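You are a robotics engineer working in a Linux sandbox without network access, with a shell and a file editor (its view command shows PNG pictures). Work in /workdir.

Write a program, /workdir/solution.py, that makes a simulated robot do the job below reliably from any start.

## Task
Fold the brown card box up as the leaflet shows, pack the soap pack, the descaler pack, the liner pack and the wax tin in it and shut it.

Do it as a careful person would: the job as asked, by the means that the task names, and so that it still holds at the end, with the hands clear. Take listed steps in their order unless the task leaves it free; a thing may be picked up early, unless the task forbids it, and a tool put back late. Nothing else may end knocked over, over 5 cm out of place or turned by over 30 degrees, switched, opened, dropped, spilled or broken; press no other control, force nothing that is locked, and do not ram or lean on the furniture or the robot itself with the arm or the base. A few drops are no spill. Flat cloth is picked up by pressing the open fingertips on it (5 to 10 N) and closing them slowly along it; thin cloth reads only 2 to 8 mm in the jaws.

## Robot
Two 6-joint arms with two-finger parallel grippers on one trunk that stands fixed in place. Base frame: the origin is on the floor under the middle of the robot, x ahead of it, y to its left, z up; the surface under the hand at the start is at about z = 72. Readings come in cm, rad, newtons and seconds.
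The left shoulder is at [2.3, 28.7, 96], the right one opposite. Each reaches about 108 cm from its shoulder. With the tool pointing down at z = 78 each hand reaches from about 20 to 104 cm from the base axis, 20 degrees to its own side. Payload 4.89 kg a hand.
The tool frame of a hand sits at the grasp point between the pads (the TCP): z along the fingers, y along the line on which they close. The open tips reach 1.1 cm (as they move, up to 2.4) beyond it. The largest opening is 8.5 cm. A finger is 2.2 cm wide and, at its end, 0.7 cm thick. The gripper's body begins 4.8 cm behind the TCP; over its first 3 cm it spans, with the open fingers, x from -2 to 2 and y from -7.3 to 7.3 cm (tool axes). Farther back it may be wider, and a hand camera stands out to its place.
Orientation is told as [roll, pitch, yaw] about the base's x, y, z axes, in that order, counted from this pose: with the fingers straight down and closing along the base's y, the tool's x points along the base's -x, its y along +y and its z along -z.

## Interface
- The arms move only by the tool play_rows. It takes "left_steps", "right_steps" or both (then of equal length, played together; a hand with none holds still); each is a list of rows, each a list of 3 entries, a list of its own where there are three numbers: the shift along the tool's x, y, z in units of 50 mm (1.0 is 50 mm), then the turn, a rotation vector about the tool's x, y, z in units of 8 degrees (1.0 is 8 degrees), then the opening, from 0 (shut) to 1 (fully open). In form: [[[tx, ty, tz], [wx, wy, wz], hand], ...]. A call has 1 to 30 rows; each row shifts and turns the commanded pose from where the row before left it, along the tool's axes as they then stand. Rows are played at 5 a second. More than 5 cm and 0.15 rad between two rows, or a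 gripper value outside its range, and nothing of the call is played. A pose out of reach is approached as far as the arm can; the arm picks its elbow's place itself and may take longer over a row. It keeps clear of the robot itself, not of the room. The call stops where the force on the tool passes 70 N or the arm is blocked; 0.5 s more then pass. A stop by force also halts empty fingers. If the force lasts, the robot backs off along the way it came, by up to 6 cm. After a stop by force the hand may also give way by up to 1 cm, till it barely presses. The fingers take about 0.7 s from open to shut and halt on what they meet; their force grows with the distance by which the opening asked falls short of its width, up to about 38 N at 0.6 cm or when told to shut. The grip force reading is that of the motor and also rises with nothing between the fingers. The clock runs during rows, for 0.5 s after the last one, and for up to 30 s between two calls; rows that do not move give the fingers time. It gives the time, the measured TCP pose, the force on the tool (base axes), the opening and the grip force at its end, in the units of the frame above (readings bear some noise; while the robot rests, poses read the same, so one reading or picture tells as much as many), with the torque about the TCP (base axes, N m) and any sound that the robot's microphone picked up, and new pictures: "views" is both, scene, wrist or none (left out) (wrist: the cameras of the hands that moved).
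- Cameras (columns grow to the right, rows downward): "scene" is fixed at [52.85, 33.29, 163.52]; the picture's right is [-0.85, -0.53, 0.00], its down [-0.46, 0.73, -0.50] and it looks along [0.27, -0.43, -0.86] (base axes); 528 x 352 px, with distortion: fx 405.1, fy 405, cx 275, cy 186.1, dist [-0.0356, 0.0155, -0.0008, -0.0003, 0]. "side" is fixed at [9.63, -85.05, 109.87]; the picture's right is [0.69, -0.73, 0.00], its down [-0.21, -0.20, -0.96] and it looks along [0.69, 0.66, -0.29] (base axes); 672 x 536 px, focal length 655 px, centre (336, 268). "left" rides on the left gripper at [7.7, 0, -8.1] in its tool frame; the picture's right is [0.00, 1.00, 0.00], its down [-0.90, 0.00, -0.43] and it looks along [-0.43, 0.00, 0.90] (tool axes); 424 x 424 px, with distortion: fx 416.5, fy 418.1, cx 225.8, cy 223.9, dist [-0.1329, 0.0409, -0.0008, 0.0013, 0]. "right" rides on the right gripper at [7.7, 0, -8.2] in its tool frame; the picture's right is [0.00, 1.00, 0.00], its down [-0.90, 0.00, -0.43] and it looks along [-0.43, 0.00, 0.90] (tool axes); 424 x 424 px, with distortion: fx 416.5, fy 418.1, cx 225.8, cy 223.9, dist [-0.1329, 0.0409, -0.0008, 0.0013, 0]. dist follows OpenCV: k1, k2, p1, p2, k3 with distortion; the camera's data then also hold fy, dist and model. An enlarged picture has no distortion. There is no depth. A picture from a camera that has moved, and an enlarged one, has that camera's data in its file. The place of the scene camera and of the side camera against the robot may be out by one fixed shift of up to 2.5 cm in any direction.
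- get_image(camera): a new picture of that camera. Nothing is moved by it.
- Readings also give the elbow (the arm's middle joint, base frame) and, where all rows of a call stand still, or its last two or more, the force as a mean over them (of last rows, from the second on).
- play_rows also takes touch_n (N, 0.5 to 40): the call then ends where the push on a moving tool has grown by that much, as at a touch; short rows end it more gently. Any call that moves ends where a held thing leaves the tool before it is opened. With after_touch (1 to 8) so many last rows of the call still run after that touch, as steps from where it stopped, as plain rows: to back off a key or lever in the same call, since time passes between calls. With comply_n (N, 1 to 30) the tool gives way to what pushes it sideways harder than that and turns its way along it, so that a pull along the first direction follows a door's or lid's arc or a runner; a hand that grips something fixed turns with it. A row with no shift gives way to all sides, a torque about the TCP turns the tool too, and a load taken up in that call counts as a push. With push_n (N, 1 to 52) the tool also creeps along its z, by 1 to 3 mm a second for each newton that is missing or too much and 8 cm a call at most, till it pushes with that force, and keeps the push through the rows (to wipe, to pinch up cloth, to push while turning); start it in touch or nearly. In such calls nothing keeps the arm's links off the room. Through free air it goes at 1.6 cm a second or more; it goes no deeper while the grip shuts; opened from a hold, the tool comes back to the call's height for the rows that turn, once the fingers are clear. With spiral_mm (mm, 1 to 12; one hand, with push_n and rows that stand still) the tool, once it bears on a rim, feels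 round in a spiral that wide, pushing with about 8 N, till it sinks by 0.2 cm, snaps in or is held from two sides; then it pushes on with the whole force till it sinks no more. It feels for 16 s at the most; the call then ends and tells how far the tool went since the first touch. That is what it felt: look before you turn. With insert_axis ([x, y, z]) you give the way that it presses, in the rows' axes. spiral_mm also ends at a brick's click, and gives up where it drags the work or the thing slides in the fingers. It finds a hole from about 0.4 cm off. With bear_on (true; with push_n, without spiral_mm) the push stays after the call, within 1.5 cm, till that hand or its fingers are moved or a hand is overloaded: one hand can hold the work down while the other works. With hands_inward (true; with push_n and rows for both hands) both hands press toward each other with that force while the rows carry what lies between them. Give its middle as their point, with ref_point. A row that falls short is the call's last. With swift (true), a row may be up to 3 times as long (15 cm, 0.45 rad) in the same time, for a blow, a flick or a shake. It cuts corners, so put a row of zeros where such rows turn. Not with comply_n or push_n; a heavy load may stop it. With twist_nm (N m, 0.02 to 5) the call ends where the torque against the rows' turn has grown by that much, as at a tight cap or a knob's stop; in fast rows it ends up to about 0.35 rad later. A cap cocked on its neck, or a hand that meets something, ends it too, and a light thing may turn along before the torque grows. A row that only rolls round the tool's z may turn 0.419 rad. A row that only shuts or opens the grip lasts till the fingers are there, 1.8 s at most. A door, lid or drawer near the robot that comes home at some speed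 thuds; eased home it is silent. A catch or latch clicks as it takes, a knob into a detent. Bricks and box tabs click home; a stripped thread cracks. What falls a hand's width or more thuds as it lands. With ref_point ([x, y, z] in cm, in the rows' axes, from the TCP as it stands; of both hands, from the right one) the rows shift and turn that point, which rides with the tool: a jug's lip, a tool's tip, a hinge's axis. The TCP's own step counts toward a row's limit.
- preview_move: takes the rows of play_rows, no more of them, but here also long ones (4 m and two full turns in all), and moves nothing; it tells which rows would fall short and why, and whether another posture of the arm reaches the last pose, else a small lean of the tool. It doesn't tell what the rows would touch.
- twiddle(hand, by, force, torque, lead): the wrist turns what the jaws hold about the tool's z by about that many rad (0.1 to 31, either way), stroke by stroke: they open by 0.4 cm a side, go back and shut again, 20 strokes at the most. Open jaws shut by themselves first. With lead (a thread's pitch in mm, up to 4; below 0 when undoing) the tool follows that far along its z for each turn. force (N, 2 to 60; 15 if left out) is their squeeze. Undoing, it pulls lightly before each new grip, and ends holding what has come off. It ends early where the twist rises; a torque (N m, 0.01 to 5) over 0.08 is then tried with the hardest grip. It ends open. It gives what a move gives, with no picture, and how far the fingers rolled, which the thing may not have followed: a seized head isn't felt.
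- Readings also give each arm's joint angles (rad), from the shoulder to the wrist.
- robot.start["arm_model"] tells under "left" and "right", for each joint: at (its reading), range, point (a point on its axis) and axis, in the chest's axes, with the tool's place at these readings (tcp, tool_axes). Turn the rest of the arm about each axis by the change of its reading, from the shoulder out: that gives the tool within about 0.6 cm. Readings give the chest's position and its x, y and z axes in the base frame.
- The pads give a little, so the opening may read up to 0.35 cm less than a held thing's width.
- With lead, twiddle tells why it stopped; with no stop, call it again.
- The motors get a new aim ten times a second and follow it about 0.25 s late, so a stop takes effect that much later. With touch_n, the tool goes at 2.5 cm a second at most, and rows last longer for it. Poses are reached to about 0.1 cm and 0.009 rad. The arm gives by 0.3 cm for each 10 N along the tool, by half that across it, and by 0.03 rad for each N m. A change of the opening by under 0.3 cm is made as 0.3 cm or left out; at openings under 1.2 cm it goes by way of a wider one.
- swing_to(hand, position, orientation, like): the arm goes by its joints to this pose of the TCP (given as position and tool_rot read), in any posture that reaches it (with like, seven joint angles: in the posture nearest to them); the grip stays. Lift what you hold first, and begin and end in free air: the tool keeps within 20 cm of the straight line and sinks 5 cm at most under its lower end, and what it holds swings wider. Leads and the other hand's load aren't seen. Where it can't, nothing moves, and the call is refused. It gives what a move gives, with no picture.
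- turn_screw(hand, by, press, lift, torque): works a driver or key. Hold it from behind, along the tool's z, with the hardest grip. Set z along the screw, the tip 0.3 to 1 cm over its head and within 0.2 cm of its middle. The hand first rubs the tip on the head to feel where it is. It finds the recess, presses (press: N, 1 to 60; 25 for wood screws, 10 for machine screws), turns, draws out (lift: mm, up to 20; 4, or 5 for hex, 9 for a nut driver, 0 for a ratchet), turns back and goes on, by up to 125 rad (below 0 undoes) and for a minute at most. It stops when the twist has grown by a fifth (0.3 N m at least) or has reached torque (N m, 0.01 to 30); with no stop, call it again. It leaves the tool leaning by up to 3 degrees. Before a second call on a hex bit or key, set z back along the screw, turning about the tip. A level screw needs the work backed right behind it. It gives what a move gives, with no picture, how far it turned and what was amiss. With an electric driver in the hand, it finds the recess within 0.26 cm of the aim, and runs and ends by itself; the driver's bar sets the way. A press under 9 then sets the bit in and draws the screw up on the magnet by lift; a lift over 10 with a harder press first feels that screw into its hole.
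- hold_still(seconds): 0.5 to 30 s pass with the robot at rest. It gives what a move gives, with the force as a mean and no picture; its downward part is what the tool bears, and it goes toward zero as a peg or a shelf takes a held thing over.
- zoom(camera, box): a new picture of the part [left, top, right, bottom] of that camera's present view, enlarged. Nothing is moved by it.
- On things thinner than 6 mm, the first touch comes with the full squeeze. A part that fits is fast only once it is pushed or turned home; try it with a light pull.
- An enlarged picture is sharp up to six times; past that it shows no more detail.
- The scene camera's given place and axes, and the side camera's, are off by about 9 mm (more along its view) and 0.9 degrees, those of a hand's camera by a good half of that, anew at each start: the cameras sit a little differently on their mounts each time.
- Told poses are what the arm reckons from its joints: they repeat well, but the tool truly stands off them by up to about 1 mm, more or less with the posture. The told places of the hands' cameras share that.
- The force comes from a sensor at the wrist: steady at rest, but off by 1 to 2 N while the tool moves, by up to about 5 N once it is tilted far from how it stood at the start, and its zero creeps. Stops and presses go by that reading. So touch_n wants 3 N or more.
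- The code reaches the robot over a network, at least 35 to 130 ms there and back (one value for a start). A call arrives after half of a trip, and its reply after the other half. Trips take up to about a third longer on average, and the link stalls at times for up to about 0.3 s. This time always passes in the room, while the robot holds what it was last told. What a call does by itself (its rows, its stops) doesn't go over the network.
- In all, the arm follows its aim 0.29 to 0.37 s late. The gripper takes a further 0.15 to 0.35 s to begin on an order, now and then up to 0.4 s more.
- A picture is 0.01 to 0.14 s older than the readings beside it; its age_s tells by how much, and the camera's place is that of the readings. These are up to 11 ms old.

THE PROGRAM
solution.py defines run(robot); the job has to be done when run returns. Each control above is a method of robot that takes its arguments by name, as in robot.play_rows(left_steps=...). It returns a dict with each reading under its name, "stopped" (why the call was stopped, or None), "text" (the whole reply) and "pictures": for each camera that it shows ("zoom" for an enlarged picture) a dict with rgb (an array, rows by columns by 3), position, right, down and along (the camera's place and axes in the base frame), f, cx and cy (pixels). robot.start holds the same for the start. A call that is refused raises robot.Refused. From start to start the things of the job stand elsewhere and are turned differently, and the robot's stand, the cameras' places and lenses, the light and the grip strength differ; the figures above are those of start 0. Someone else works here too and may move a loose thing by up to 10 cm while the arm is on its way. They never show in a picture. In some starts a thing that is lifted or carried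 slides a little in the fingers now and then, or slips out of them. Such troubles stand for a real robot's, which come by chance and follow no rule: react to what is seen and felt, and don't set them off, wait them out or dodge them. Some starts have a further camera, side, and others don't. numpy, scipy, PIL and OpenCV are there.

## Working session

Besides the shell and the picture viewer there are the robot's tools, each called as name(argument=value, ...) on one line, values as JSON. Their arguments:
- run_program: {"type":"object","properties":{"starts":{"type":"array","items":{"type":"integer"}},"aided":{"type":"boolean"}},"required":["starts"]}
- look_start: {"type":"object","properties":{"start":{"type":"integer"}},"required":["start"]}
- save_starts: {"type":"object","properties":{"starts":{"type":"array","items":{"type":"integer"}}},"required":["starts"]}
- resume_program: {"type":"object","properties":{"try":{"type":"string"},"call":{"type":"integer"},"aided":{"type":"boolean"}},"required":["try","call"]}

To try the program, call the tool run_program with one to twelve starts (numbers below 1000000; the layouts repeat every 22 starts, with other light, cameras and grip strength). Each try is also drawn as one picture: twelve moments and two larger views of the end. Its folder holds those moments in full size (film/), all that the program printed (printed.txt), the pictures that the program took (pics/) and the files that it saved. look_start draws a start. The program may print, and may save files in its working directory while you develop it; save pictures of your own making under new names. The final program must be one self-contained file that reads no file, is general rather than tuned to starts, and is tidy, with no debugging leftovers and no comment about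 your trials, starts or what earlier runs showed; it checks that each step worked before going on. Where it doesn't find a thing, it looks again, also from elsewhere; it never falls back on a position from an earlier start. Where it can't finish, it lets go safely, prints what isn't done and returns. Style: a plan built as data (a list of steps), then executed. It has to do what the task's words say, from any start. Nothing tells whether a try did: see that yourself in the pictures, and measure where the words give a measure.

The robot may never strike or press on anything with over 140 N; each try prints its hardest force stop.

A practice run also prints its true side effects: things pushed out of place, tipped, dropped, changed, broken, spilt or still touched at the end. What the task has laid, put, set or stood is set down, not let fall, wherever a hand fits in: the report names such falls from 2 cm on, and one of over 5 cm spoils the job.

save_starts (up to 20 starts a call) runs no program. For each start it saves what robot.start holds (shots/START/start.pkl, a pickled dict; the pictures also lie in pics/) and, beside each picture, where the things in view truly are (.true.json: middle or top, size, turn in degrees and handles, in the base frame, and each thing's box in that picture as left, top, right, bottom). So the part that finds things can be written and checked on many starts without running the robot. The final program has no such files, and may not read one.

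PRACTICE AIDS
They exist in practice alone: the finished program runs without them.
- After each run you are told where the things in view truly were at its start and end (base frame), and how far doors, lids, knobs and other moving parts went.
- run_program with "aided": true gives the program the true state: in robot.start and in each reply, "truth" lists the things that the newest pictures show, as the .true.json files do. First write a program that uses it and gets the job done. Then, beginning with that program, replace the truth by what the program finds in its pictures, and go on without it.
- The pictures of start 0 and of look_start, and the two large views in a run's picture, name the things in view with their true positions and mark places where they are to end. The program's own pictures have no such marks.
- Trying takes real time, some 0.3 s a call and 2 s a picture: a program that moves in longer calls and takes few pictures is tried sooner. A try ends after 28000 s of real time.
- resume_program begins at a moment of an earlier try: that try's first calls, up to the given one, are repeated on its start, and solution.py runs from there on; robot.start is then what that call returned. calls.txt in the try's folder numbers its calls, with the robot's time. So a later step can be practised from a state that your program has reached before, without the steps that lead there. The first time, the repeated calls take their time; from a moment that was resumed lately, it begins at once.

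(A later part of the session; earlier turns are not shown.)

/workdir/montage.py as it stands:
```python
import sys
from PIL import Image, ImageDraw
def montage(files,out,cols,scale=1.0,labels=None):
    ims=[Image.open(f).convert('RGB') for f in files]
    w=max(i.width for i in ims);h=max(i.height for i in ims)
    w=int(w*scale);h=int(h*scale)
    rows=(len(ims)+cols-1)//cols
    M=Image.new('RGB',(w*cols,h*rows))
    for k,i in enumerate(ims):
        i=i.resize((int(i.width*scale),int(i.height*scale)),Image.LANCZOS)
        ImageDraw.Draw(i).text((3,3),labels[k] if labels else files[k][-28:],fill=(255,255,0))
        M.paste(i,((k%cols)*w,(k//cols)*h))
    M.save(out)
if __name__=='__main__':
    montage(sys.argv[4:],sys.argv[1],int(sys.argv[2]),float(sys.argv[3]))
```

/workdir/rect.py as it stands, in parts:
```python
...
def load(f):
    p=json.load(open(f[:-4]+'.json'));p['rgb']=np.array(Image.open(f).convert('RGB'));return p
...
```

```bash
cd /workdir; sed -n '/^def ear2/,/^def /p' runs/031_start5/solution.py; cat rect.py; cat lay.py; ls start0/pics; cat start0/pics/000_left.json; python3 -c "
import pickle;d=pickle.load(open('shots/5/start.pkl','rb'));print({k:(v if k not in('pictures','text') else '...') for k,v in d.items()}); print({k:{a:(b if a!='rgb' else b.shape) for a,b in v.items()} for k,v in d['pictures'].items()})"
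```

```text
def ear2(b,X,h,s,e,xdir):
    R=frame([0,0,-1],xdir)
    P=lambda a,z=2.2,r=4.2:X.tip((s*(8.4-r*sind(a)),e*(8.02+r*cosd(a)),z),R,0)
    b.move(**{h:[P(35,12),P(35),STILL]});b.sync(h)
    b.move(**{h:[P(a) for a in np.linspace(45,160,10)]+[STILL]},step=1.2,views='wrist');st(b,X,'ear')
    b.move(**{h:[P(168),STILL]},step=1.2,views='wrist');st(b,X,'ear')
    b.move(**{h:[P(a) for a in np.linspace(150,50,5)]+[P(50,12)]},step=2,views='wrist');st(b,X,'rel')
def run(robot):
import sys,json,glob,cv2
from lib import *
from PIL import Image
def load(f):
    p=json.load(open(f[:-4]+'.json'));p['rgb']=np.array(Image.open(f).convert('RGB'));return p
def rectify(pic,c,yaw,z,u0,u1,v0,v1,s):
    us=np.arange(u0,u1,1/s);vs=np.arange(v0,v1,1/s)
    U,V=np.meshgrid(us,vs,indexing='ij')
    P=np.stack([U,V,0*U],-1)@rz(yaw).T+A(c[0],c[1],z)
    q=project(pic,P).astype(np.float32)
    im=cv2.remap(pic['rgb'],q[...,0]-0.5,q[...,1]-0.5,cv2.INTER_CUBIC)
    m=(q[...,0]>1)&(q[...,1]>1)&(q[...,0]<pic['rgb'].shape[1]-1)&(q[...,1]<pic['rgb'].shape[0]-1)
    return im,m
import json,glob,numpy as np
def things(n):
    T={}
    for f in glob.glob(f'shots/{n}/pics/000_*.true.json'):
        for t in json.load(open(f))['things']: T[t['name']]=t
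    return T
if __name__=='__main__':
  for n in range(22):
    T=things(n);b=T.get('brown card box');tr=T.get('yellow tray')
    print(n,'side' if glob.glob(f'shots/{n}/pics/000_side.png') else '----','box',b['centre'][:2],b['yaw'],'tray',tr and tr['centre'][:2],'items',[T[k]['centre'][:2] if k in T else None for k in('soap pack','descaler pack','liner pack','wax tin')])
  for n in (0,3,5):
    T=things(n);tr=T['yellow tray']['centre']
    print(n,[(k,round(t['centre'][0]-tr[0]),round(t['centre'][1]-tr[1]),t.get('size')) for k,t in T.items() if 'centre' in t and 'brown' not in k and 'pack' not in k and 'tin' not in k])
000_left.json
000_left.png
000_right.json
000_right.png
000_scene.json
000_scene.png
000_side.json
000_side.png
{"position": [46.37, 14.65, 113.53], "right": [-0.0003, 1.0, 0.0003], "down": [0.9034, 0.0002, 0.4288], "along": [0.4288, 0.0004, -0.9034], "f": 416.5, "cx": 225.8, "cy": 223.9, "fy": 418.1, "dist": [-0.1329, 0.0409, -0.0008, 0.0013, 0], "model": "radial", "age_s": 0.048}{'stopped': None, 'text': '...', 'time': 0.0, 'left_position': [49.94, 33.05, 101.86], 'left_tool_rot': [0.0, -0.002, 0.0], 'left_force': [0.0, 0.0, 0.0], 'left_moment': [0.0, 0.0, 0.0], 'left_finger_gap': 8.53, 'left_gripper_force': 0.1, 'left_joint angles': [-0.103, -0.106, 0.0, 1.993, 1.888, 1.571, -0.103], 'left_elbow': [1.62, 40.79, 138.3], 'right_position': [55.64, -6.87, 103.46], 'right_tool_rot': [0.002, 0.0, -0.002], 'right_force': [0.0, 0.0, 0.0], 'right_moment': [0.0, 0.0, 0.0], 'right_finger_gap': 8.53, 'right_gripper_force': 0.0, 'right_joint angles': [0.394, 0.267, 0.0, 1.543, 1.812, 1.571, 0.394], 'right_elbow': [16.1, -37.0, 137.0], 'chest position': [0.01, -0.0, 96.02], 'chest axes': [[1.0, -0.0004, 0.0], [0.0004, 1.0, 0.0], [0.0, 0.0, 1.0]], 'pictures': '...',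 'arm_model': {'left': {'at': [-0.10297, -0.10612, 0.0, 1.99317, 1.88862, 1.57097, -0.10263], 'range': [[-2.96706, 2.96706], [-1.65806, 1.95477], [0.0, 0.0], [0.03491, 2.86234], [-1.15192, 4.76475], [-2.96706, 2.96706], [-3.05433, 3.05433]], 'point': [[6.0, 42.0, 0.0], [7.42, 28.27, 0.0], [7.42, 28.27, 0.0], [1.59, 40.84, 42.26], [38.65, 44.67, 30.07], [39.96, 32.04, 30.07], [49.92, 33.07, 20.08]], 'axis': [[0.0, 0.0, -1.0], [-0.1029, 0.9947, 0.0], [0.0, 0.0, 0.0], [-0.1029, 0.9947, 0.0], [0.1029, -0.9947, 0.0], [0.9947, 0.1029, 0.0016], [-0.0016, -0.0003, 1.0]], 'slides': [False, False, False, False, False, False, False], 'tcp': [49.94, 33.07, 5.88], 'tool_axes': [[-1.0, -0.0003, -0.0016], [-0.0003, 1.0, 0.0003], [0.0016, 0.0003, -1.0]]}, 'right': {'at': [0.39392, 0.26773, 0.0, 1.54339, 1.81183, 1.5701, 0.39514], 'range': [[-2.96706, 2.96706], [-1.65806, 1.95477], [0.0, 0.0], [0.03491, 2.86234], [-1.15192, 4.76475], [-2.96706, 2.96706], [-3.05433, 3.05433]], 'point': [[6.0, -42.0, 0.0], [0.7, -29.26, 0.0], [0.7, -29.26, 0.0], [16.11, -37.04, 40.99], [51.27, -22.43, 31.66], [46.4, -10.7, 31.66], [55.64, -6.85, 21.67]], 'axis': [[0.0, 0.0, 1.0], [-0.3838, 0.9234, 0.0], [0.0, 0.0, 0.0], [-0.3838, 0.9234, 0.0], [0.3838, -0.9234, 0.0], [-0.9234, -0.3838, -0.0008], [0.0004, 0.001, -1.0]], 'slides': [False, False, False, False, False, False, False], 'tcp': [55.64, -6.84, 7.46], 'tool_axes': [[-1.0, 0.0012, -0.0004], [0.0012, 1.0, 0.001], [0.0004, 0.001, -1.0]]}}}
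{'scene': {'position': array([ 50.42,  55.41, 164.18]), 'right': array([-0.8458, -0.5335,  0.    ]), 'down': array([-0.4568,  0.7242, -0.5166]), 'along': array([ 0.2756, -0.4369, -0.8562]), 'f': 412.9, 'cx': 275.0, 'cy': 186.1, 'fy': 412.8, 'dist': array([-0.0356,  0.0155, -0.0008, -0.0003,  0.    ]), 'model': 'radial', 'age_s': 0.107, 'rgb': (352, 528, 3)}, 'right': {'position': array([ 47.99,  -6.82, 111.54]), 'right': array([-4.e-04,  1.e+00, -1.e-04]), 'down': array([9.028e-01, 4.000e-04, 4.301e-01]), 'along': array([ 4.301e-01,  1.000e-04, -9.028e-01]), 'f': 416.5, 'cx': 225.8, 'cy': 223.9, 'fy': 418.1, 'dist': array([-0.1329,  0.0409, -0.0008,  0.0013,  0.    ]), 'model': 'radial', 'age_s': 0.047, 'rgb': (424, 424, 3)}, 'left': {'position': array([ 42.24,  33.1 , 110.02]), 'right': array([-1.7e-03,  1.0e+00, -7.0e-04]), 'down': array([0.9024, 0.0019, 0.4308]), 'along': array([ 4.308e-01,  1.000e-04, -9.024e-01]), 'f': 416.5, 'cx': 225.8, 'cy': 223.9, 'fy': 418.1, 'dist': array([-0.1329,  0.0409, -0.0008,  0.0013,  0.    ]), 'model': 'radial', 'age_s': 0.045, 'rgb': (424, 424, 3)}, 'side': {'position': array([ 15.31, -76.52, 102.46]), 'right': array([ 0.8185, -0.5745,  0.    ]), 'down': array([-0.1338, -0.1906, -0.9725]), 'along': array([ 0.5587,  0.796 , -0.2329]), 'f': 700.4, 'cx': 336.0, 'cy': 268.0, 'age_s': 0.113, 'rgb': (536, 672, 3)}}
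```

```bash
cd /workdir; python3 montage.py v/m.png 2 1 start0/pics/000_scene.png start0/pics/000_side.png start0/pics/000_left.png start0/pics/000_right.png; cat shots/5/pics/000_scene.true.json | head -c 5000
```

```text
{"time_s": 0.0, "things": [{"name": "brown card box", "centre": [74.7, -9.5, 72.1], "size": [17.3, 16.8, 0.3], "yaw": 164.0, "tilt": 0, "foot_top_z": [72.0, 72.3], "box": [283, 113, 372, 185]}, {"name": "soap pack", "centre": [77.5, 20.5, 73.0], "size": [6.8, 4.5, 2.0], "yaw": -8.0, "tilt": 0, "foot_top_z": [72.0, 74.0], "box": [241, 210, 275, 243]}, {"name": "brown card box inside", "top": [74.7, -9.6, 72.3], "size": [14.6, 13.1], "yaw": 164.0}, {"name": "descaler pack", "centre": [76.7, 40.3, 72.9], "size": [6.6, 4.2, 1.9], "yaw": 112.0, "tilt": 0, "foot_top_z": [72.0, 73.9], "box": [198, 281, 225, 315]}, {"name": "liner pack", "centre": [92.8, 26.4, 73.0], "size": [7.0, 4.4, 2.0], "yaw": -61.0, "tilt": 0, "foot_top_z": [72.0, 74.0], "box": [181, 200, 204, 230]}, {"name": "wax tin", "centre": [63.1, 17.7, 72.9], "size": [5.4, 5.4, 1.9], "yaw": -90.0, "tilt": 0, "foot_top_z": [72.0, 73.9], "box": [304, 234, 328, 259]}, {"name": "brown card box right side", "centre": [64.0, -6.5, 72.1], "moves": "turns", "axis": [0.27, 0.96, 0.0], "pivot": [66.4, -7.1, 72.1], "now": 0.0, "shut_open": [90.0, 0.0], "box": [329, 150, 385, 197]}, {"name": "brown card box right back ear", "centre": [61.1, -16.9, 72.1], "handles": [[61.0, -19.0, 72.1]], "moves": "turns", "axis": [-0.96, 0.27, 0.0], "pivot": [61.8, -14.2, 72.1], "now": 0.0, "shut_open": [90.0, 0.0], "box": [372, 140, 395, 160]}, {"name": "brown card box right front ear", "centre": [67.0, 4.1, 72.1], "handles": [[68.0, 6.2, 72.1]], "moves": "turns", "axis": [0.96, -0.27, 0.0], "pivot": [66.2, 1.3, 72.1], "now":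 -0.0, "shut_open": [90.0, 0.0], "box": [314, 185, 343, 209]}, {"name": "lift rod", "centre": [73.5, 54.7, 82.8], "size": [1.2, 1.2, 20.0], "yaw": -90.0, "tilt": 2, "foot_top_z": [72.8, 92.8], "box": [153, 345, 181, 363]}, {"name": "brown card box back wall", "centre": [71.8, -20.0, 72.1], "moves": "turns", "axis": [-0.96, 0.27, 0.0], "pivot": [72.5, -17.6, 72.1], "now": -0.0, "shut_open": [90.0, 0.0], "box": [326, 104, 384, 149]}, {"name": "brown card box right lid wing", "centre": [59.2, -27.5, 72.1], "handles": [[57.5, -28.2, 72.1]], "moves": "turns", "axis": [0.27, 0.96, 0.0], "pivot": [61.1, -27.7, 72.1], "now": 0.0, "shut_open": [90.0, 0.0], "box": [384, 115, 424, 140]}, {"name": "yellow tray", "centre": [54.6, 57.0, 73.4], "size": [19.0, 20.5, 2.8], "yaw": -90.0, "tilt": 0, "foot_top_z": [72.0, 74.8], "box": [225, 357, 265, 375]}, {"name": "brown card box front wall", "centre": [77.7, 1.0, 72.1], "moves": "turns", "axis": [0.96, -0.27, 0.0], "pivot": [77.0, -1.4, 72.1], "now": -0.0, "shut_open": [90.0, 0.0], "box": [269, 145, 329, 197]}, {"name": "brown card box wall top", "centre": [78.4, 3.7, 72.1], "moves": "turns", "axis": [0.96, -0.27, 0.0], "pivot": [78.3, 3.3, 72.1], "now": -0.0, "shut_open": [90.0, 0.0], "box": [268, 156, 314, 197]}, {"name": "brown card box lid", "centre": [69.0, -29.9, 72.1], "moves": "turns", "axis": [-0.96, 0.27, 0.0], "pivot": [71.1, -22.3, 72.1], "now": 0.0, "shut_open": [90.0, 0.0], "box": [339, 78, 413, 138]}]}
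```

View /workdir/v/m.png

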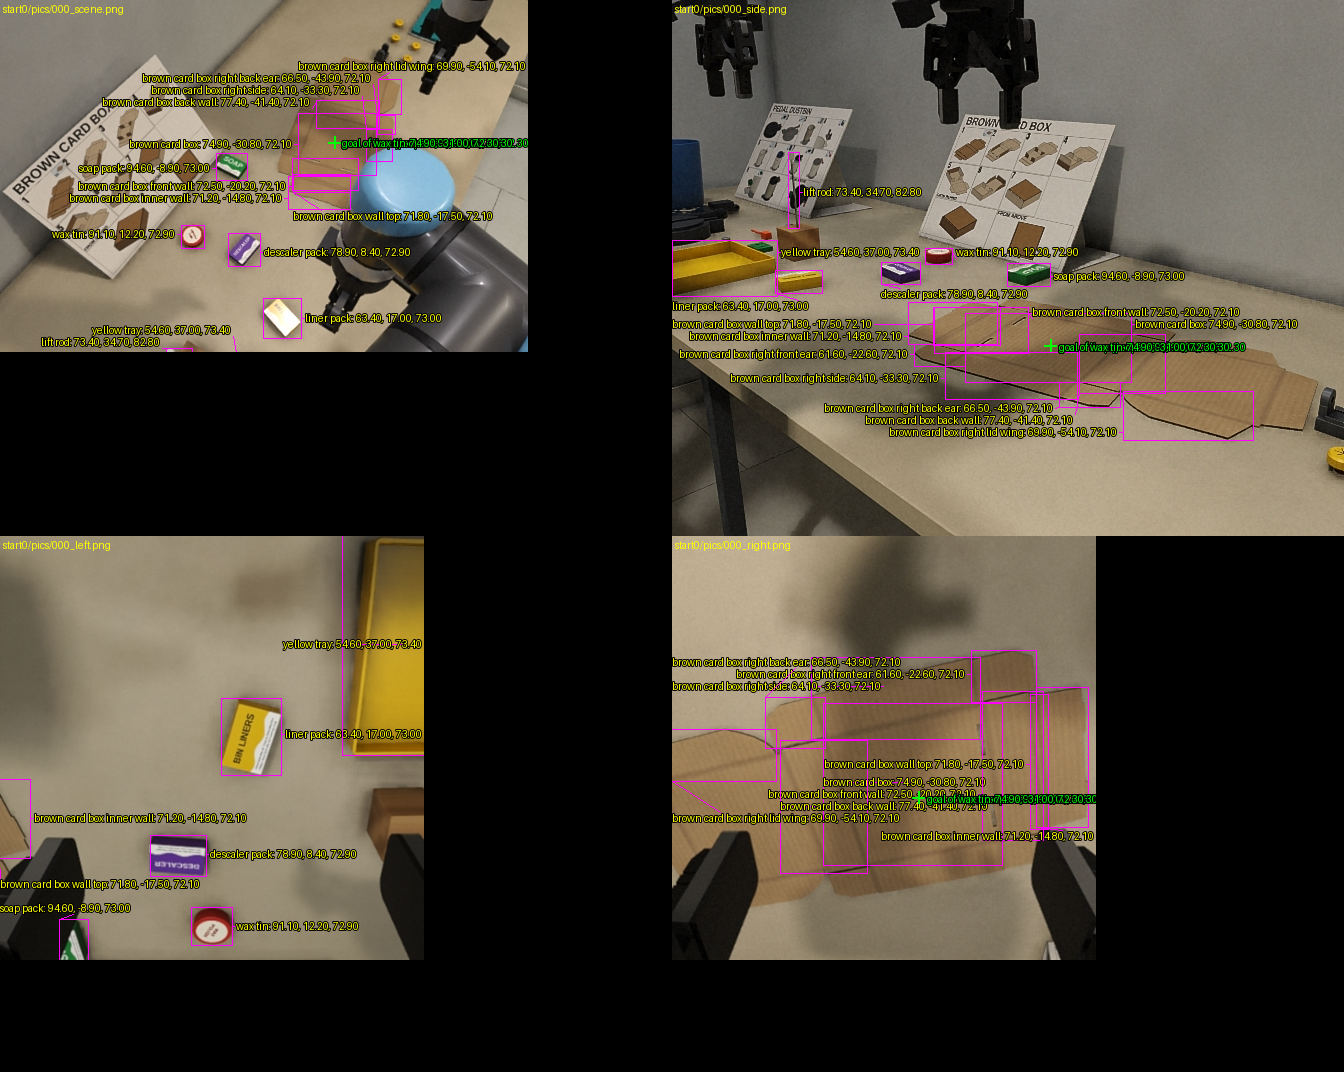

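```bash
cd /workdir; mkdir -p src; cat > src/a_head.py <<'EOF'
"""Fold the brown card box, pack the four things in it and shut it.

Lengths are in cm, angles in degrees and forces in N. Places on the box are (u, v, z) from the
middle of its base: u toward its right side, v toward the lid and z up from the table.
"""
import itertools
import re
from collections import namedtuple

import cv2
import numpy as np
from scipy import ndimage
from scipy.optimize import least_squares
from scipy.spatial.transform import Rotation

HANDS = ("left", "right")
TABLE = 72.0
OPEN = 8.5
UP = np.array([0.0, 0.0, 1.0])
DOWN = np.diag([-1.0, 1.0, -1.0])


class Trouble(Exception):
    """A step did not go as it should."""


# ---------------------------------------------------------------- geometry

def vec(*values):
    return np.array(values, float)


def unit(v):
    return np.asarray(v, float) / np.linalg.norm(v)


def sin(angle):
    return np.sin(np.radians(angle))


def cos(angle):
    return np.cos(np.radians(angle))


def heading(v):
    return np.degrees(np.arctan2(v[1], v[0]))


def wrap(angle, middle=0.0, period=360.0):
    return (angle - middle + period / 2) % period - period / 2 + middle


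def turn(axis, angle):
    return Rotation.from_rotvec(unit(axis) * np.radians(angle)).as_matrix()


def yawed(angle):
    return np.array([[cos(angle), -sin(angle), 0], [sin(angle), cos(angle), 0], [0, 0, 1]])


def tool_axes(camera, lean=(1, 0), tilt=0.0):
    """Fingers down with the camera toward `camera`, then the wrist leant by `tilt` toward `lean`."""
    return turn((-lean[1], lean[0], 0), tilt) @ yawed(heading(camera) + 180) @ DOWN


def tip_reach(gap):
    """How far the fingertips reach beyond the TCP at this opening."""
    return float(np.interp(gap / OPEN, [0, 0.25, 0.5, 0.75, 1], [2.4, 2.35, 2.15, 1.75, 1.1]))


# A place of the TCP, the tool's axes, the opening, and the least number of rows to get there.
Pose = namedtuple("Pose", "p R gap rows", defaults=(None, None, None, 1))
STILL = Pose(rows=3)


class Frame:
    """A place and a turn on the table."""

    def __init__(self, x, y, yaw):
        self.origin, self.yaw, self.axes = vec(x, y, TABLE), float(yaw), yawed(yaw)

    def to_world(self, points):
        return np.asarray(points, float) @ self.axes.T + self.origin

    def to_local(self, points):
        return (np.asarray(points, float) - self.origin) @ self.axes

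    def tip(self, point, axes, gap=0.0, offset=(0, 0, 0), rows=1):
        """The pose that puts the fingertips' middle (plus `offset`, in tool axes) on `point`."""
        R = self.axes @ axes
        return Pose(self.to_world(point) - R @ (vec(0, 0, tip_reach(gap)) + offset), R, gap, rows)


EOF
cat > src/b_arms.py <<'EOF'
# ---------------------------------------------------------------- arms

class Reach:
    """What one arm reaches with its elbow up and its wrist pointing outward."""

    def __init__(self, model, chest):
        point, axis = np.array(model["point"]), np.array(model["axis"])
        self.shoulder = point[0] + chest
        normal = axis[1]
        self.links = sum(np.linalg.norm(np.cross(point[b] - point[a], normal)) for a, b in ((1, 3), (3, 4)))
        self.offset = (point[5] - point[0]) @ normal
        self.wrist = abs((point[6] - point[5]) @ axis[5])
        self.tool = abs((model["tcp"] - point[5]) @ axis[6])
        self.roll_limit = np.degrees(model["range"][6][1])

    def posture(self, p, R):
        """The arm's bearing, its shoulder-to-wrist span and the roll of its last joint."""
        wrist = p - self.tool * R[:, 2] - self.shoulder
        bearing = heading(wrist) - np.degrees(np.arcsin(self.offset / max(np.hypot(*wrist[:2]), 15.0)))
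        normal = vec(-sin(bearing), cos(bearing), 0)
        outward = unit(np.cross(R[:, 2], normal))
        span = np.linalg.norm(np.cross(wrist - self.wrist * outward, normal))
        return bearing, span, np.degrees(np.arctan2(R[:, 1] @ -outward, R[:, 0] @ -outward))

    def margin(self, poses):
        """The least reach to spare over these poses; four degrees of roll count as a centimetre."""
        spare = []
        for pose in poses:
            _, span, roll = self.posture(pose.p, pose.R)
            spare.append(min(self.links - span, span - 22, (self.roll_limit - abs(roll)) / 4))
        return min(spare)

    def split(self, p, R):
        """The tool's axes as a lean and a yaw, so that blending them never passes the roll limit."""
        axis = np.cross(-UP, R[:, 2])
        size = np.linalg.norm(axis)
        lean = axis / size * np.arctan2(size, -R[2, 2]) if size > 1e-9 else np.zeros(3)
        upright = Rotation.from_rotvec(lean).as_matrix().T @ R @ DOWN
        bearing, _, roll = self.posture(p, R)
        return np.append(lean, np.radians(wrap(heading(upright[:, 0]), bearing + roll)))

    @staticmethod
    def join(parts):
        return Rotation.from_rotvec(parts[:3]).as_matrix() @ yawed(np.degrees(parts[3])) @ DOWN


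class Arms:
    """Both arms, moved by absolute poses. `aim` is what each was last told."""

    def __init__(self, robot):
        self.robot, self.reading, self.clicks = robot, robot.start, 0
        chest = np.array(robot.start["chest position"])
        self.reach = {h: Reach(robot.start["arm_model"][h], chest) for h in HANDS}
        self.aim = {h: self.pose(h) for h in HANDS}

    def call(self, name, **arguments):
        try:
            reply = getattr(self.robot, name)(**arguments)
        except self.robot.Refused as refusal:
            raise Trouble(f"{name} was refused: {refusal}")
        if "left_position" in reply:
            self.reading = reply
        self.clicks += sum(line.count("click") for line in reply["text"].split("\n") if line.startswith("heard"))
        return reply

    def pose(self, hand):
        R = Rotation.from_euler("xyz", self.reading[hand + "_tool_rot"]).as_matrix() @ DOWN
        return Pose(vec(*self.reading[hand + "_position"]), R, float(np.clip(self.gap(hand), 0, OPEN)))

    def gap(self, hand):
        return self.reading[hand + "_finger_gap"]

    def force(self, hand):
        return vec(*self.reading.get(hand + "_mean force", self.reading[hand + "_force"]))

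    def rows(self, ways, step):
        """Each hand's way cut into equally many short rows, starting at its aim."""
        rows = {hand: [self.aim[hand]] for hand in ways}
        for targets in itertools.zip_longest(*ways.values(), fillvalue=Pose()):
            legs, count = {}, 1
            for hand, target in zip(ways, targets):
                a = rows[hand][-1]
                b = Pose(*(old if new is None else new for old, new in zip(a, target)))
                qa, qb = (self.reach[hand].split(q.p, q.R) for q in (a, b))
                swing = np.linalg.norm((qb - qa)[:3]) + abs(qb[3] - qa[3])
                count = max(count, b.rows, np.linalg.norm(b.p - a.p) / step, swing / 0.14)
                legs[hand] = a, b, qa, qb
            count = int(np.ceil(count - 1e-6))
            for hand, (a, b, qa, qb) in legs.items():
                rows[hand] += [Pose(a.p + (b.p - a.p) * k, Reach.join(qa + (qb - qa) * k), b.gap)
                               for k in np.arange(1, count + 1) / count]
        return rows

    def move(self, ways, step=3.0, carrying=False, **options):
        """Play each hand's list of poses. Tells whether the move was ended by the touch asked for."""
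        rows = self.rows(ways, step)
        total = len(next(iter(rows.values()))) - 1
        for first in range(0, total, 30):
            last = min(total, first + 30)
            steps = {hand + "_steps": [[(a.R.T @ (b.p - a.p) / 5).tolist(),
                                        (Rotation.from_matrix(a.R.T @ b.R).as_rotvec(degrees=True) / 8).tolist(),
                                        float(b.gap / OPEN)]
                                       for a, b in zip(way[first:last], way[first + 1:last + 1])]
                     for hand, way in rows.items()}
            reply = self.call("play_rows", views="none", **steps, **options)
            stop = reply["stopped"] or next((key for key in reply if "out of reach" in key), None)
            if not stop:
                self.aim.update({hand: way[last] for hand, way in rows.items()})
                continue
            row = re.search(r"row (\d+)", stop)
            done = min(first + int(row.group(1)), last) if row else last
            self.aim.update({hand: self.pose(hand)._replace(gap=way[done].gap) for hand, way in rows.items()})
            if "held thing left" in stop and not carrying:
                return self.move({h: way[min(done + 1, total):] for h, way in rows.items()}, step, **options)
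            if "touch_n" in options and "touch" in stop:
                return True
            raise Trouble(stop)
        return False

    def go(self, hand, *poses, **options):
        return self.move({hand: poses}, **options)

    def settle(self, hand):
        """In free air: rest, then make up for what the arm stands off its aim."""
        self.go(hand, STILL)
        wanted, actual = self.aim[hand], self.pose(hand)
        if np.linalg.norm(self.force(hand)) < 6 and np.linalg.norm(actual.p - wanted.p) > 0.13:
            self.aim[hand] = wanted._replace(p=actual.p)

    def travel(self, targets, height=16.0):
        """Up to a safe height, across, and down to each hand's target."""
        ways = {}
        for hand, target in targets.items():
            start = self.aim[hand]
            z = max(TABLE + height, min(start.p[2], target.p[2]))
            ways[hand] = [Pose(vec(*start.p[:2], max(z, start.p[2]))),
                          target._replace(p=vec(*target.p[:2], max(z, target.p[2]))), target]
        self.move(ways)


EOF
cat > t_reach.py <<'EOF'
exec(open('src/a_head.py').read()); exec(open('src/b_arms.py').read())
import pickle
for n in (0,5,7,14):
    d=pickle.load(open(f'shots/{n}/start.pkl','rb'))
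    class Rb: start=d
    a=Arms(Rb)
    for h in HANDS:
        r=a.reach[h];p=a.pose(h);q=d[h+'_joint angles']
        span=np.sqrt(42.5**2+39.2**2+2*42.5*39.2*np.cos(q[3]))
        print(n,h,np.round([r.links,r.offset,r.wrist,r.tool],2),np.round(r.posture(p.p,p.R),1),np.round(np.degrees([q[0],q[6]]),1),round(span,1), np.round(np.degrees(r.split(p.p,p.R)),1), np.round(r.posture(p.p,yawed(40)@p.R),1))
print(tool_axes((-1,0)), tool_axes((0,1),(0,1),30))
EOF
python3 t_reach.py; grep -h "stopped" runs/0*/log.txt | grep -v "None" | sed 's/.*stopped/stopped/' | cut -c1-230 | sed 's/[0-9]\+/N/g' | sort | uniq -c | sort -rn | head -20; grep -rh "stopped:" runs/0*/printed.txt | sed 's/[0-9]\+/N/g' | sort | uniq -c | sort -rn | head
```

```text
0 left [ 81.71 -13.4   10.01  24.2 ] [-15.6  55.1  15.6] [15.5 15.6] 55.1 [0. 0. 0. 0.] [-15.6  55.1  55.6]
0 right [81.7 13.4 10.  24.2] [-5.1 52.9  5. ] [-5. -5.] 52.9 [ 0.   0.   0.  -0.1] [-5.1 52.9 45. ]
5 left [ 81.7  -13.4   10.    24.21] [ 5.9 44.4 -5.9] [-5.9 -5.9] 44.5 [ 0.  -0.1  0.   0. ] [ 5.8 44.4 34.2]
5 right [81.7  13.4  10.   24.21] [ 22.5  58.6 -22.6] [22.6 22.6] 58.6 [ 0.1 -0.   0.  -0.1] [22.5 58.6 17.4]
7 left [ 81.7 -13.4  10.   24.2] [-13.3  53.2  13.3] [13.3 13.4] 53.2 [0. 0. 0. 0.] [-13.3  53.2  53.3]
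7 right [81.71 13.4  10.   24.2 ] [ 10.7  47.5 -10.7] [10.7 10.7] 47.5 [0. 0. 0. 0.] [10.7 47.5 29.3]
14 left [ 81.7 -13.4  10.   24.2] [-20.2  61.   20.2] [20.2 20.2] 60.9 [0. 0. 0. 0.] [-20.2  61.   60.2]
14 right [81.71 13.4  10.   24.2 ] [-24.7  38.   24.7] [-24.7 -24.7] 38.0 [0. 0. 0. 0.] [-24.7  38.   64.7]
[[-1.0000000e+00  2.4492936e-16  0.0000000e+00]
 [ 2.4492936e-16  1.0000000e+00  0.0000000e+00]
 [ 0.0000000e+00  0.0000000e+00 -1.0000000e+00]] [[ 1.83697020e-16  1.00000000e+00  0.00000000e+00]
 [ 8.66025404e-01 -1.59086286e-16 -5.00000000e-01]
 [-5.00000000e-01  9.18485099e-17 -8.66025404e-01]]
      5 stopped in row N (right hand): the held thing left the tool; the commanded pose is now the measured one']
      3 stopped in row N (right hand): the force on the tool passed its limit at N N (the readings are from after the stop); the commanded pose is now the measured one']
      2 stopped in row N (left hand): the held thing left the tool; the commanded pose is now the measured one']
      1 stopped in row N (left hand): the force on the tool passed its limit at N N (the readings are from after the stop); the commanded pose is now the measured one']
      4   stopped: row N (right hand): the held thing left the tool; the comma
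      3   stopped: row N (right hand): the force on the tool passed its limit 
      1   stopped: stopped in row N (right hand): the force on the tool changed by as much as was asked; the commanded pose now lies on the row's line, as far along as the tool got
      1   stopped: stopped in row N (left hand): the force on the tool changed by as much as was asked; the commanded pose now lies on the row's line, as far along as the tool got
      1   stopped: row N (left hand): the force on the tool passed its limit a
```

```bash
cd /workdir; sed -i 's/if "touch_n" in options and "touch" in stop:/if "as much as was asked" in stop:/' src/b_arms.py; ls runs/041_start5/pics | head -30; f=$(ls runs/041_start5/pics/*zoom*.json | head -1); cat $f; python3 -c "
from PIL import Image;import glob
for f in glob.glob('runs/0*/pics/*zoom*.png')[:400:40]: print(f,Image.open(f).size)"; cat b.sh; ls runs/041_start5
```

```text
289_right.json
289_right.png
290_left.json
290_left.png
291_right.json
291_right.png
292_side.json
292_side.png
294_right.json
294_right.png
294_scene.json
294_scene.png
295_side.json
295_side.png
296_left.json
296_left.png
297_side.json
297_side.png
299_left.json
299_left.png
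299_scene.json
299_scene.png
300_side.json
300_side.png
301_left.json
301_left.png
301_scene.json
301_scene.png
302_side.json
302_side.png
{"position": [15.31, -76.52, 102.46], "right": [0.8185, -0.5745, 0.0], "down": [-0.1338, -0.1906, -0.9725], "along": [0.5587, 0.796, -0.2329], "f": 1581.3, "cx": 342.8, "cy": 177.2, "age_s": 0.063}runs/024_start5/pics/104_zoom.png (672, 536)
runs/008_start5/pics/047_zoom.png (672, 536)
runs/004_start0/pics/018_zoom.png (424, 424)
runs/005_start0/pics/010_zoom.png (672, 536)
#!/bin/bash
cat lib.py "$@" > solution.py
calls.txt
film
film.png
log.txt
pics
printed.txt
solution.py
```

```bash
cd /workdir; cat > e2.py <<'EOF'
def run(robot):
    a=Arms(robot)
    T={t['name']:t for t in robot.start['truth']}
    def snap(*hs):
        for h in hs:
            r=a.call('get_image',camera=h)
            for t in r.get('truth') or []: T[t['name']]=t
    def at(x,y,z,tilt=0): return Pose(vec(x,y,z),tool_axes((-1,0),(1,0),tilt),OPEN)
    for (ly,ry),(x,z,t) in (((32,-12),(50,120,22)),((32,-12),(60,120,0)),((-5,-50),(60,120,0)),((-5,-50),(50,120,22))):
        L,R=at(x,ly,z,t),at(x,ry,z,t)
        print(a.reach['left'].margin([L]),a.reach['right'].margin([R]))
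        a.move({'left':[L,STILL],'right':[R,STILL]});snap('left','right')
    b=T['brown card box'];X=Frame(*b['centre'][:2],b['yaw'])
    a.go('left',at(40,35,112))
    c=X.to_world((0,6,0))
    for ang in (180,70,-70):
        d=vec(cos(ang),sin(ang),0);R=tool_axes(d)
        P=Pose(c+d*12+UP*40,R,OPEN)
        print(a.reach['right'].margin([P]))
        if a.reach['right'].margin([P])>0: a.go('right',P,STILL);snap('right')
    json.dump(T,open('truth.json','w'))
EOF
cat > b.sh <<'EOF'
#!/bin/bash
( cat src/a_head.py src/b_arms.py; echo "import json"; cat "$@" ) > solution.py
EOF
./b.sh e2.py
```

```text
(no output)
```

run_program(starts=[14,17,7,2], aided=true)

```text
start 14: the program ran to its end; ended at 30 s after 20 calls; force stops 0; side effects: none; picture: runs/043_start14/film.png
truly, at the start (base frame, cm): brown card box middle [61.3, -37.3, 72.1], turned 72.0 degrees; soap pack middle [67.3, 5.7, 73.0], turned -158.0 degrees; brown card box inside top [61.1, -37.2, 72.3], turned 72.0 degrees; descaler pack middle [75.0, -12.2, 72.9], turned -63.0 degrees; liner pack middle [66.5, -15.5, 73.0], turned -63.0 degrees; wax tin middle [66.7, -5.5, 72.9], turned -19.0 degrees; brown card box left back ear middle [47.5, -44.4, 72.1], turned to 0.0 degrees (shut 90.0, open 0.0); lift rod middle [58.4, 29.7, 82.8], turned -90.0 degrees; brown card box left lid wing middle [37.7, -40.0, 72.1], turned to 0.0 degrees (shut 90.0, open 0.0); brown card box left side middle [57.8, -47.8, 72.1], turned to 0.0 degrees (shut 90.0, open 0.0); brown card box back wall middle [51.0, -33.8, 72.1], turned to -0.0 degrees (shut 90.0, open 0.0); brown card box lid middle [41.2, -30.5, 72.1], turned to 0.0 degrees (shut 90.0, open 0.0); rod stand middle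 [58.3, 29.5, 75.0], turned -90.0 degrees; brown card box left front ear middle [68.2, -51.3, 72.1], turned to -0.0 degrees (shut 90.0, open 0.0); brown card box lid flap middle [31.8, -27.4, 72.1], turned to 0.0 degrees (shut 90.0, open 0.0); brown card box right back ear middle [54.5, -23.3, 72.1], turned to 0.0 degrees (shut 90.0, open 0.0)
truly, at the end (base frame, cm): brown card box middle [61.3, -37.3, 72.1], turned 72.0 degrees; soap pack middle [67.3, 5.7, 73.0], turned -158.0 degrees; brown card box inside top [61.1, -37.2, 72.3], turned 72.0 degrees; descaler pack middle [75.0, -12.2, 72.9], turned -63.0 degrees; liner pack middle [66.5, -15.5, 73.0], turned -63.0 degrees; wax tin middle [66.7, -5.5, 72.9], turned -19.0 degrees; lift rod middle [58.4, 29.7, 82.8], turned -90.0 degrees; yellow tray middle [39.6, 32.0, 73.4], turned -90.0 degrees; brown card box left side middle [57.8, -47.8, 72.1], turned to 0.0 degrees (shut 90.0, open 0.0); brown card box left front ear middle [68.2, -51.3, 72.1], turned to -0.0 degrees (shut 90.0, open 0.0); rod stand middle [58.3, 29.5, 75.0], turned -90.0 degrees; brown card box left back ear middle [47.5, -44.4, 72.1], turned to 0.0 degrees (shut 90.0, open 0.0); pedal lever middle [41.4, 49.0, 72.8], turned -90.0 degrees; brown card box front wall middle [71.6, -40.7, 72.1], turned to -0.0 degrees (shut 90.0, open 0.0); pedal pad middle [54.8, 39.5, 72.5], turned -90.0 degrees; brown card box wall top middle [74.2, -41.6, 72.1], turned to -0.0 degrees (shut 90.0, open 0.0)
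truly, parts that move: brown card box left back ear turns from 90 (shut) to 0 (open) degrees: 0 at the start, 0 to 0 on the way, 0 at the end; brown card box left lid wing turns from 90 (shut) to 0 (open) degrees: 0 at the start, 0 to 0 on the way, 0 at the end; brown card box left side turns from 90 (shut) to 0 (open) degrees: 0 at the start, 0 to 0 on the way, 0 at the end; brown card box back wall turns from 90 (shut) to 0 (open) degrees: -0 at the start, -0 to -0 on the way, -0 at the end; brown card box lid turns from 90 (shut) to 0 (open) degrees: 0 at the start, 0 to 0 on the way, 0 at the end; brown card box left front ear turns from 90 (shut) to 0 (open) degrees: -0 at the start, -0 to -0 on the way, -0 at the end; brown card box lid flap turns from 90 (shut) to 0 (open) degrees: 0 at the start, 0 to 0 on the way, 0 at the end; brown card box right back ear turns from 90 (shut) to 0 (open) degrees: 0 at the start, 0 to 0 on the way, 0 at the end
15.597378398124093 10.86874805943144
16.936430610816615 12.043761638178609
4.481252411903029 17.168218608958895
3.6469565246057414 16.08422706629908
25.72710825445104
15.084797076803003
11.39202674134497

start 17: the program ran to its end; ended at 31 s after 20 calls; force stops 0; side effects: none; picture: runs/043_start17/film.png
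truly, at the start (base frame, cm): brown card box middle [82.7, -30.2, 72.1], turned 86.0 degrees; soap pack middle [94.8, -3.4, 73.0], turned 86.0 degrees; brown card box inside top [82.5, -30.2, 72.3], turned 86.0 degrees; descaler pack middle [75.8, -10.2, 72.9], turned -101.0 degrees; liner pack middle [86.4, -3.4, 73.0], turned -74.0 degrees; wax tin middle [78.6, -1.0, 72.9], turned -89.0 degrees; lift rod middle [83.4, 24.7, 82.8], turned -90.0 degrees; yellow tray middle [64.6, 27.0, 73.4], turned -90.0 degrees; brown card box lid flap middle [51.6, -28.1, 72.1], turned to 0.0 degrees (shut 90.0, open 0.0); brown card box left lid wing middle [60.5, -38.8, 72.1], turned to 0.0 degrees (shut 90.0, open 0.0); brown card box lid middle [61.5, -28.7, 72.1], turned to 0.0 degrees (shut 90.0, open 0.0); rod stand middle [83.3, 24.5, 75.0], turned -90.0 degrees; brown card box right lid wing middle [61.9, -18.6, 72.1], turned to 0.0 degrees (shut 90.0, open 0.0); brown card box left back ear middle [71.1, -40.5, 72.1], turned to 0.0 degrees (shut 90.0, open 0.0); brown card box back wall middle [71.8, -29.4, 72.1], turned to -0.0 degrees (shut 90.0, open 0.0); pedal pad middle [79.8, 34.5, 72.5], turned -90.0 degrees
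truly, at the end (base frame, cm): brown card box middle [82.7, -30.2, 72.1], turned 86.0 degrees; soap pack middle [94.8, -3.4, 73.0], turned 86.0 degrees; brown card box inside top [82.5, -30.2, 72.3], turned 86.0 degrees; descaler pack middle [75.8, -10.2, 72.9], turned -101.0 degrees; liner pack middle [86.4, -3.4, 73.0], turned -74.0 degrees; wax tin middle [78.6, -1.0, 72.9], turned -89.0 degrees; brown card box left side middle [81.9, -41.3, 72.1], turned to 0.0 degrees (shut 90.0, open 0.0); brown card box left back ear middle [71.1, -40.5, 72.1], turned to 0.0 degrees (shut 90.0, open 0.0); brown card box left front ear middle [92.9, -42.0, 72.1], turned to -0.0 degrees (shut 90.0, open 0.0); brown card box back wall middle [71.8, -29.4, 72.1], turned to -0.0 degrees (shut 90.0, open 0.0); brown card box front wall middle [93.6, -30.9, 72.1], turned to -0.0 degrees (shut 90.0, open 0.0); brown card box wall top middle [96.3, -31.1, 72.1], turned to -0.0 degrees (shut 90.0, open 0.0); brown card box left lid wing middle [60.5, -38.8, 72.1], turned to 0.0 degrees (shut 90.0, open 0.0); brown card box inner wall middle [99.1, -31.3, 72.1], turned to 0.0 degrees (shut 90.0, open 0.0)
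truly, parts that move: brown card box lid flap turns from 90 (shut) to 0 (open) degrees: 0 at the start, 0 to 0 on the way, 0 at the end; brown card box left lid wing turns from 90 (shut) to 0 (open) degrees: 0 at the start, 0 to 0 on the way, 0 at the end; brown card box lid turns from 90 (shut) to 0 (open) degrees: 0 at the start, 0 to 0 on the way, 0 at the end; brown card box right lid wing turns from 90 (shut) to 0 (open) degrees: 0 at the start, 0 to 0 on the way, 0 at the end; brown card box left back ear turns from 90 (shut) to 0 (open) degrees: 0 at the start, 0 to 0 on the way, 0 at the end; brown card box back wall turns from 90 (shut) to 0 (open) degrees: -0 at the start, -0 to -0 on the way, -0 at the end; brown card box right back ear turns from 90 (shut) to 0 (open) degrees: 0 at the start, 0 to 0 on the way, 0 at the end; brown card box left side turns from 90 (shut) to 0 (open) degrees: 0 at the start, 0 to 0 on the way, 0 at the end
15.61262273409585 10.855770649587427
16.952238741472343 12.031633982745547
4.501082574888528 17.16053424089783
3.666207151605093 16.075545144776157
18.740505645109863
3.337869008904647
6.450132592099507

start 7: the program ran to its end; ended at 31 s after 20 calls; force stops 0; side effects: none; picture: runs/043_start7/film.png
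truly, at the start (base frame, cm): brown card box middle [74.9, -20.8, 72.1], turned -165.0 degrees; soap pack middle [87.9, 10.9, 73.0], turned -12.0 degrees; brown card box inside top [74.9, -21.0, 72.3], turned -165.0 degrees; descaler pack middle [76.8, 19.5, 72.9], turned -178.0 degrees; liner pack middle [100.6, 3.0, 73.0], turned 65.0 degrees; wax tin middle [104.9, -18.5, 72.9], turned -113.0 degrees; brown card box right front ear middle [61.3, -13.0, 72.1], turned to -0.0 degrees (shut 90.0, open 0.0); brown card box right side middle [64.1, -23.6, 72.1], turned to 0.0 degrees (shut 90.0, open 0.0); brown card box right back ear middle [66.9, -34.1, 72.1], turned to 0.0 degrees (shut 90.0, open 0.0); brown card box front wall middle [72.1, -10.3, 72.1], turned to -0.0 degrees (shut 90.0, open 0.0); brown card box wall top middle [71.4, -7.6, 72.1], turned to -0.0 degrees (shut 90.0, open 0.0); brown card box inner wall middle [70.7, -4.9, 72.1], turned to 0.0 degrees (shut 90.0, open 0.0); brown card box back wall middle [77.6, -31.3, 72.1], turned to -0.0 degrees (shut 90.0, open 0.0); yellow tray middle [69.6, 42.0, 73.4], turned -90.0 degrees; brown card box right lid wing middle [70.6, -44.2, 72.1], turned to 0.0 degrees (shut 90.0, open 0.0); lift rod middle [88.4, 39.7, 82.8], turned -90.0 degrees
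truly, at the end (base frame, cm): brown card box middle [74.9, -20.8, 72.1], turned -165.0 degrees; soap pack middle [87.9, 10.9, 73.0], turned -12.0 degrees; brown card box inside top [74.9, -21.0, 72.3], turned -165.0 degrees; descaler pack middle [76.8, 19.5, 72.9], turned -178.0 degrees; liner pack middle [100.6, 3.0, 73.0], turned 65.0 degrees; wax tin middle [104.9, -18.5, 72.9], turned -113.0 degrees; brown card box lid middle [80.3, -41.3, 72.1], turned to 0.0 degrees (shut 90.0, open 0.0); brown card box back wall middle [77.6, -31.3, 72.1], turned to -0.0 degrees (shut 90.0, open 0.0); brown card box left lid wing middle [90.1, -39.1, 72.1], turned to 0.0 degrees (shut 90.0, open 0.0); brown card box right lid wing middle [70.6, -44.2, 72.1], turned to 0.0 degrees (shut 90.0, open 0.0); brown card box left back ear middle [88.3, -28.4, 72.1], turned to 0.0 degrees (shut 90.0, open 0.0); brown card box lid flap middle [82.8, -50.9, 72.1], turned to 0.0 degrees (shut 90.0, open 0.0); brown card box right back ear middle [66.9, -34.1, 72.1], turned to 0.0 degrees (shut 90.0, open 0.0); brown card box left side middle [85.6, -18.0, 72.1], turned to 0.0 degrees (shut 90.0, open 0.0)
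truly, parts that move: brown card box right front ear turns from 90 (shut) to 0 (open) degrees: -0 at the start, -0 to -0 on the way, -0 at the end; brown card box right side turns from 90 (shut) to 0 (open) degrees: 0 at the start, 0 to 0 on the way, 0 at the end; brown card box right back ear turns from 90 (shut) to 0 (open) degrees: 0 at the start, 0 to 0 on the way, 0 at the end; brown card box front wall turns from 90 (shut) to 0 (open) degrees: -0 at the start, -0 to -0 on the way, -0 at the end; brown card box wall top turns from 90 (shut) to 0 (open) degrees: -0 at the start, -0 to -0 on the way, -0 at the end; brown card box inner wall turns from 90 (shut) to 0 (open) degrees: 0 at the start, 0 to 0 on the way, 0 at the end; brown card box back wall turns from 90 (shut) to 0 (open) degrees: -0 at the start, -0 to -0 on the way, -0 at the end; brown card box right lid wing turns from 90 (shut) to 0 (open) degrees: 0 at the start, 0 to 0 on the way, 0 at the end
15.582196633740168 10.855533722144102
16.92214933073282 12.030804402418426
4.481501420325287 17.168030829888195
3.6456259042137447 16.082569236535164
18.36227117851592
2.663900041171374
6.580442208140852

start 2: the program ran to its end; ended at 33 s after 20 calls; force stops 0; side effects: none; picture: runs/043_start2/film.png
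truly, at the start (base frame, cm): brown card box middle [74.9, -24.9, 72.1], turned 8.0 degrees; soap pack middle [97.0, 12.1, 73.0], turned 79.0 degrees; brown card box inside top [74.9, -24.8, 72.3], turned 8.0 degrees; descaler pack middle [80.9, 14.4, 72.9], turned 138.0 degrees; liner pack middle [97.4, -10.2, 73.0], turned -82.0 degrees; wax tin middle [91.6, 2.2, 72.9], turned -103.0 degrees; brown card box lid flap middle [70.8, 5.9, 72.1], turned to 0.0 degrees (shut 90.0, open 0.0); brown card box left lid wing middle [62.1, -4.9, 72.1], turned to 0.0 degrees (shut 90.0, open 0.0); lift rod middle [83.4, 34.7, 82.8], turned -90.0 degrees; brown card box lid middle [72.1, -3.9, 72.1], turned to 0.0 degrees (shut 90.0, open 0.0); brown card box left side middle [63.9, -26.4, 72.1], turned to 0.0 degrees (shut 90.0, open 0.0); brown card box left front ear middle [65.4, -37.3, 72.1], turned to -0.0 degrees (shut 90.0, open 0.0); yellow tray middle [64.6, 37.0, 73.4], turned -90.0 degrees; brown card box front wall middle [76.4, -35.7, 72.1], turned to -0.0 degrees (shut 90.0, open 0.0); brown card box wall top middle [76.8, -38.5, 72.1], turned to -0.0 degrees (shut 90.0, open 0.0); brown card box inner wall middle [77.1, -41.2, 72.1], turned to 0.0 degrees (shut 90.0, open 0.0)
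truly, at the end (base frame, cm): brown card box middle [74.9, -24.9, 72.1], turned 8.0 degrees; soap pack middle [97.0, 12.1, 73.0], turned 79.0 degrees; brown card box inside top [74.9, -24.8, 72.3], turned 8.0 degrees; descaler pack middle [80.9, 14.4, 72.9], turned 138.0 degrees; liner pack middle [97.4, -10.2, 73.0], turned -82.0 degrees; wax tin middle [91.6, 2.2, 72.9], turned -103.0 degrees; brown card box front wall middle [76.4, -35.7, 72.1], turned to -0.0 degrees (shut 90.0, open 0.0); brown card box wall top middle [76.8, -38.5, 72.1], turned to -0.0 degrees (shut 90.0, open 0.0); brown card box right front ear middle [87.4, -34.4, 72.1], turned to -0.0 degrees (shut 90.0, open 0.0); brown card box right side middle [86.0, -23.5, 72.1], turned to 0.0 degrees (shut 90.0, open 0.0); brown card box inner wall middle [77.1, -41.2, 72.1], turned to 0.0 degrees (shut 90.0, open 0.0); brown card box left front ear middle [65.4, -37.3, 72.1], turned to -0.0 degrees (shut 90.0, open 0.0); brown card box left side middle [63.9, -26.4, 72.1], turned to 0.0 degrees (shut 90.0, open 0.0); brown card box back wall middle [73.5, -14.2, 72.1], turned to -0.0 degrees (shut 90.0, open 0.0); brown card box right back ear middle [84.5, -12.7, 72.1], turned to 0.0 degrees (shut 90.0, open 0.0)
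truly, parts that move: brown card box lid flap turns from 90 (shut) to 0 (open) degrees: 0 at the start, 0 to 0 on the way, 0 at the end; brown card box left lid wing turns from 90 (shut) to 0 (open) degrees: 0 at the start, 0 to 0 on the way, 0 at the end; brown card box lid turns from 90 (shut) to 0 (open) degrees: 0 at the start, 0 to 0 on the way, 0 at the end; brown card box left side turns from 90 (shut) to 0 (open) degrees: 0 at the start, 0 to 0 on the way, 0 at the end; brown card box left front ear turns from 90 (shut) to 0 (open) degrees: -0 at the start, -0 to -0 on the way, -0 at the end; brown card box front wall turns from 90 (shut) to 0 (open) degrees: -0 at the start, -0 to -0 on the way, -0 at the end; brown card box wall top turns from 90 (shut) to 0 (open) degrees: -0 at the start, -0 to -0 on the way, -0 at the end; brown card box inner wall turns from 90 (shut) to 0 (open) degrees: 0 at the start, 0 to 0 on the way, 0 at the end
15.588895040381345 10.850920730821528
16.928614067521636 12.02641672486709
4.483810311263298 17.159134875128018
3.648434568022708 16.073862519225727
18.22624893688915
2.028658588779237
7.903913938606536
```

```bash
cd /workdir; ls runs/043_start14/pics; python3 montage.py v/m.png 4 0.9 $(ls runs/043_start14/pics/0*_{left,right}.png | grep -v 000_ | sort)
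```

```text
000_left.json
000_left.png
000_right.json
000_right.png
000_scene.json
000_scene.png
000_side.json
000_side.png
002_left.json
002_left.png
003_right.json
003_right.png
006_left.json
006_left.png
007_right.json
007_right.png
009_left.json
009_left.png
010_right.json
010_right.png
013_left.json
013_left.png
014_right.json
014_right.png
018_right.json
018_right.png
020_right.json
020_right.png
024_right.json
024_right.png
```

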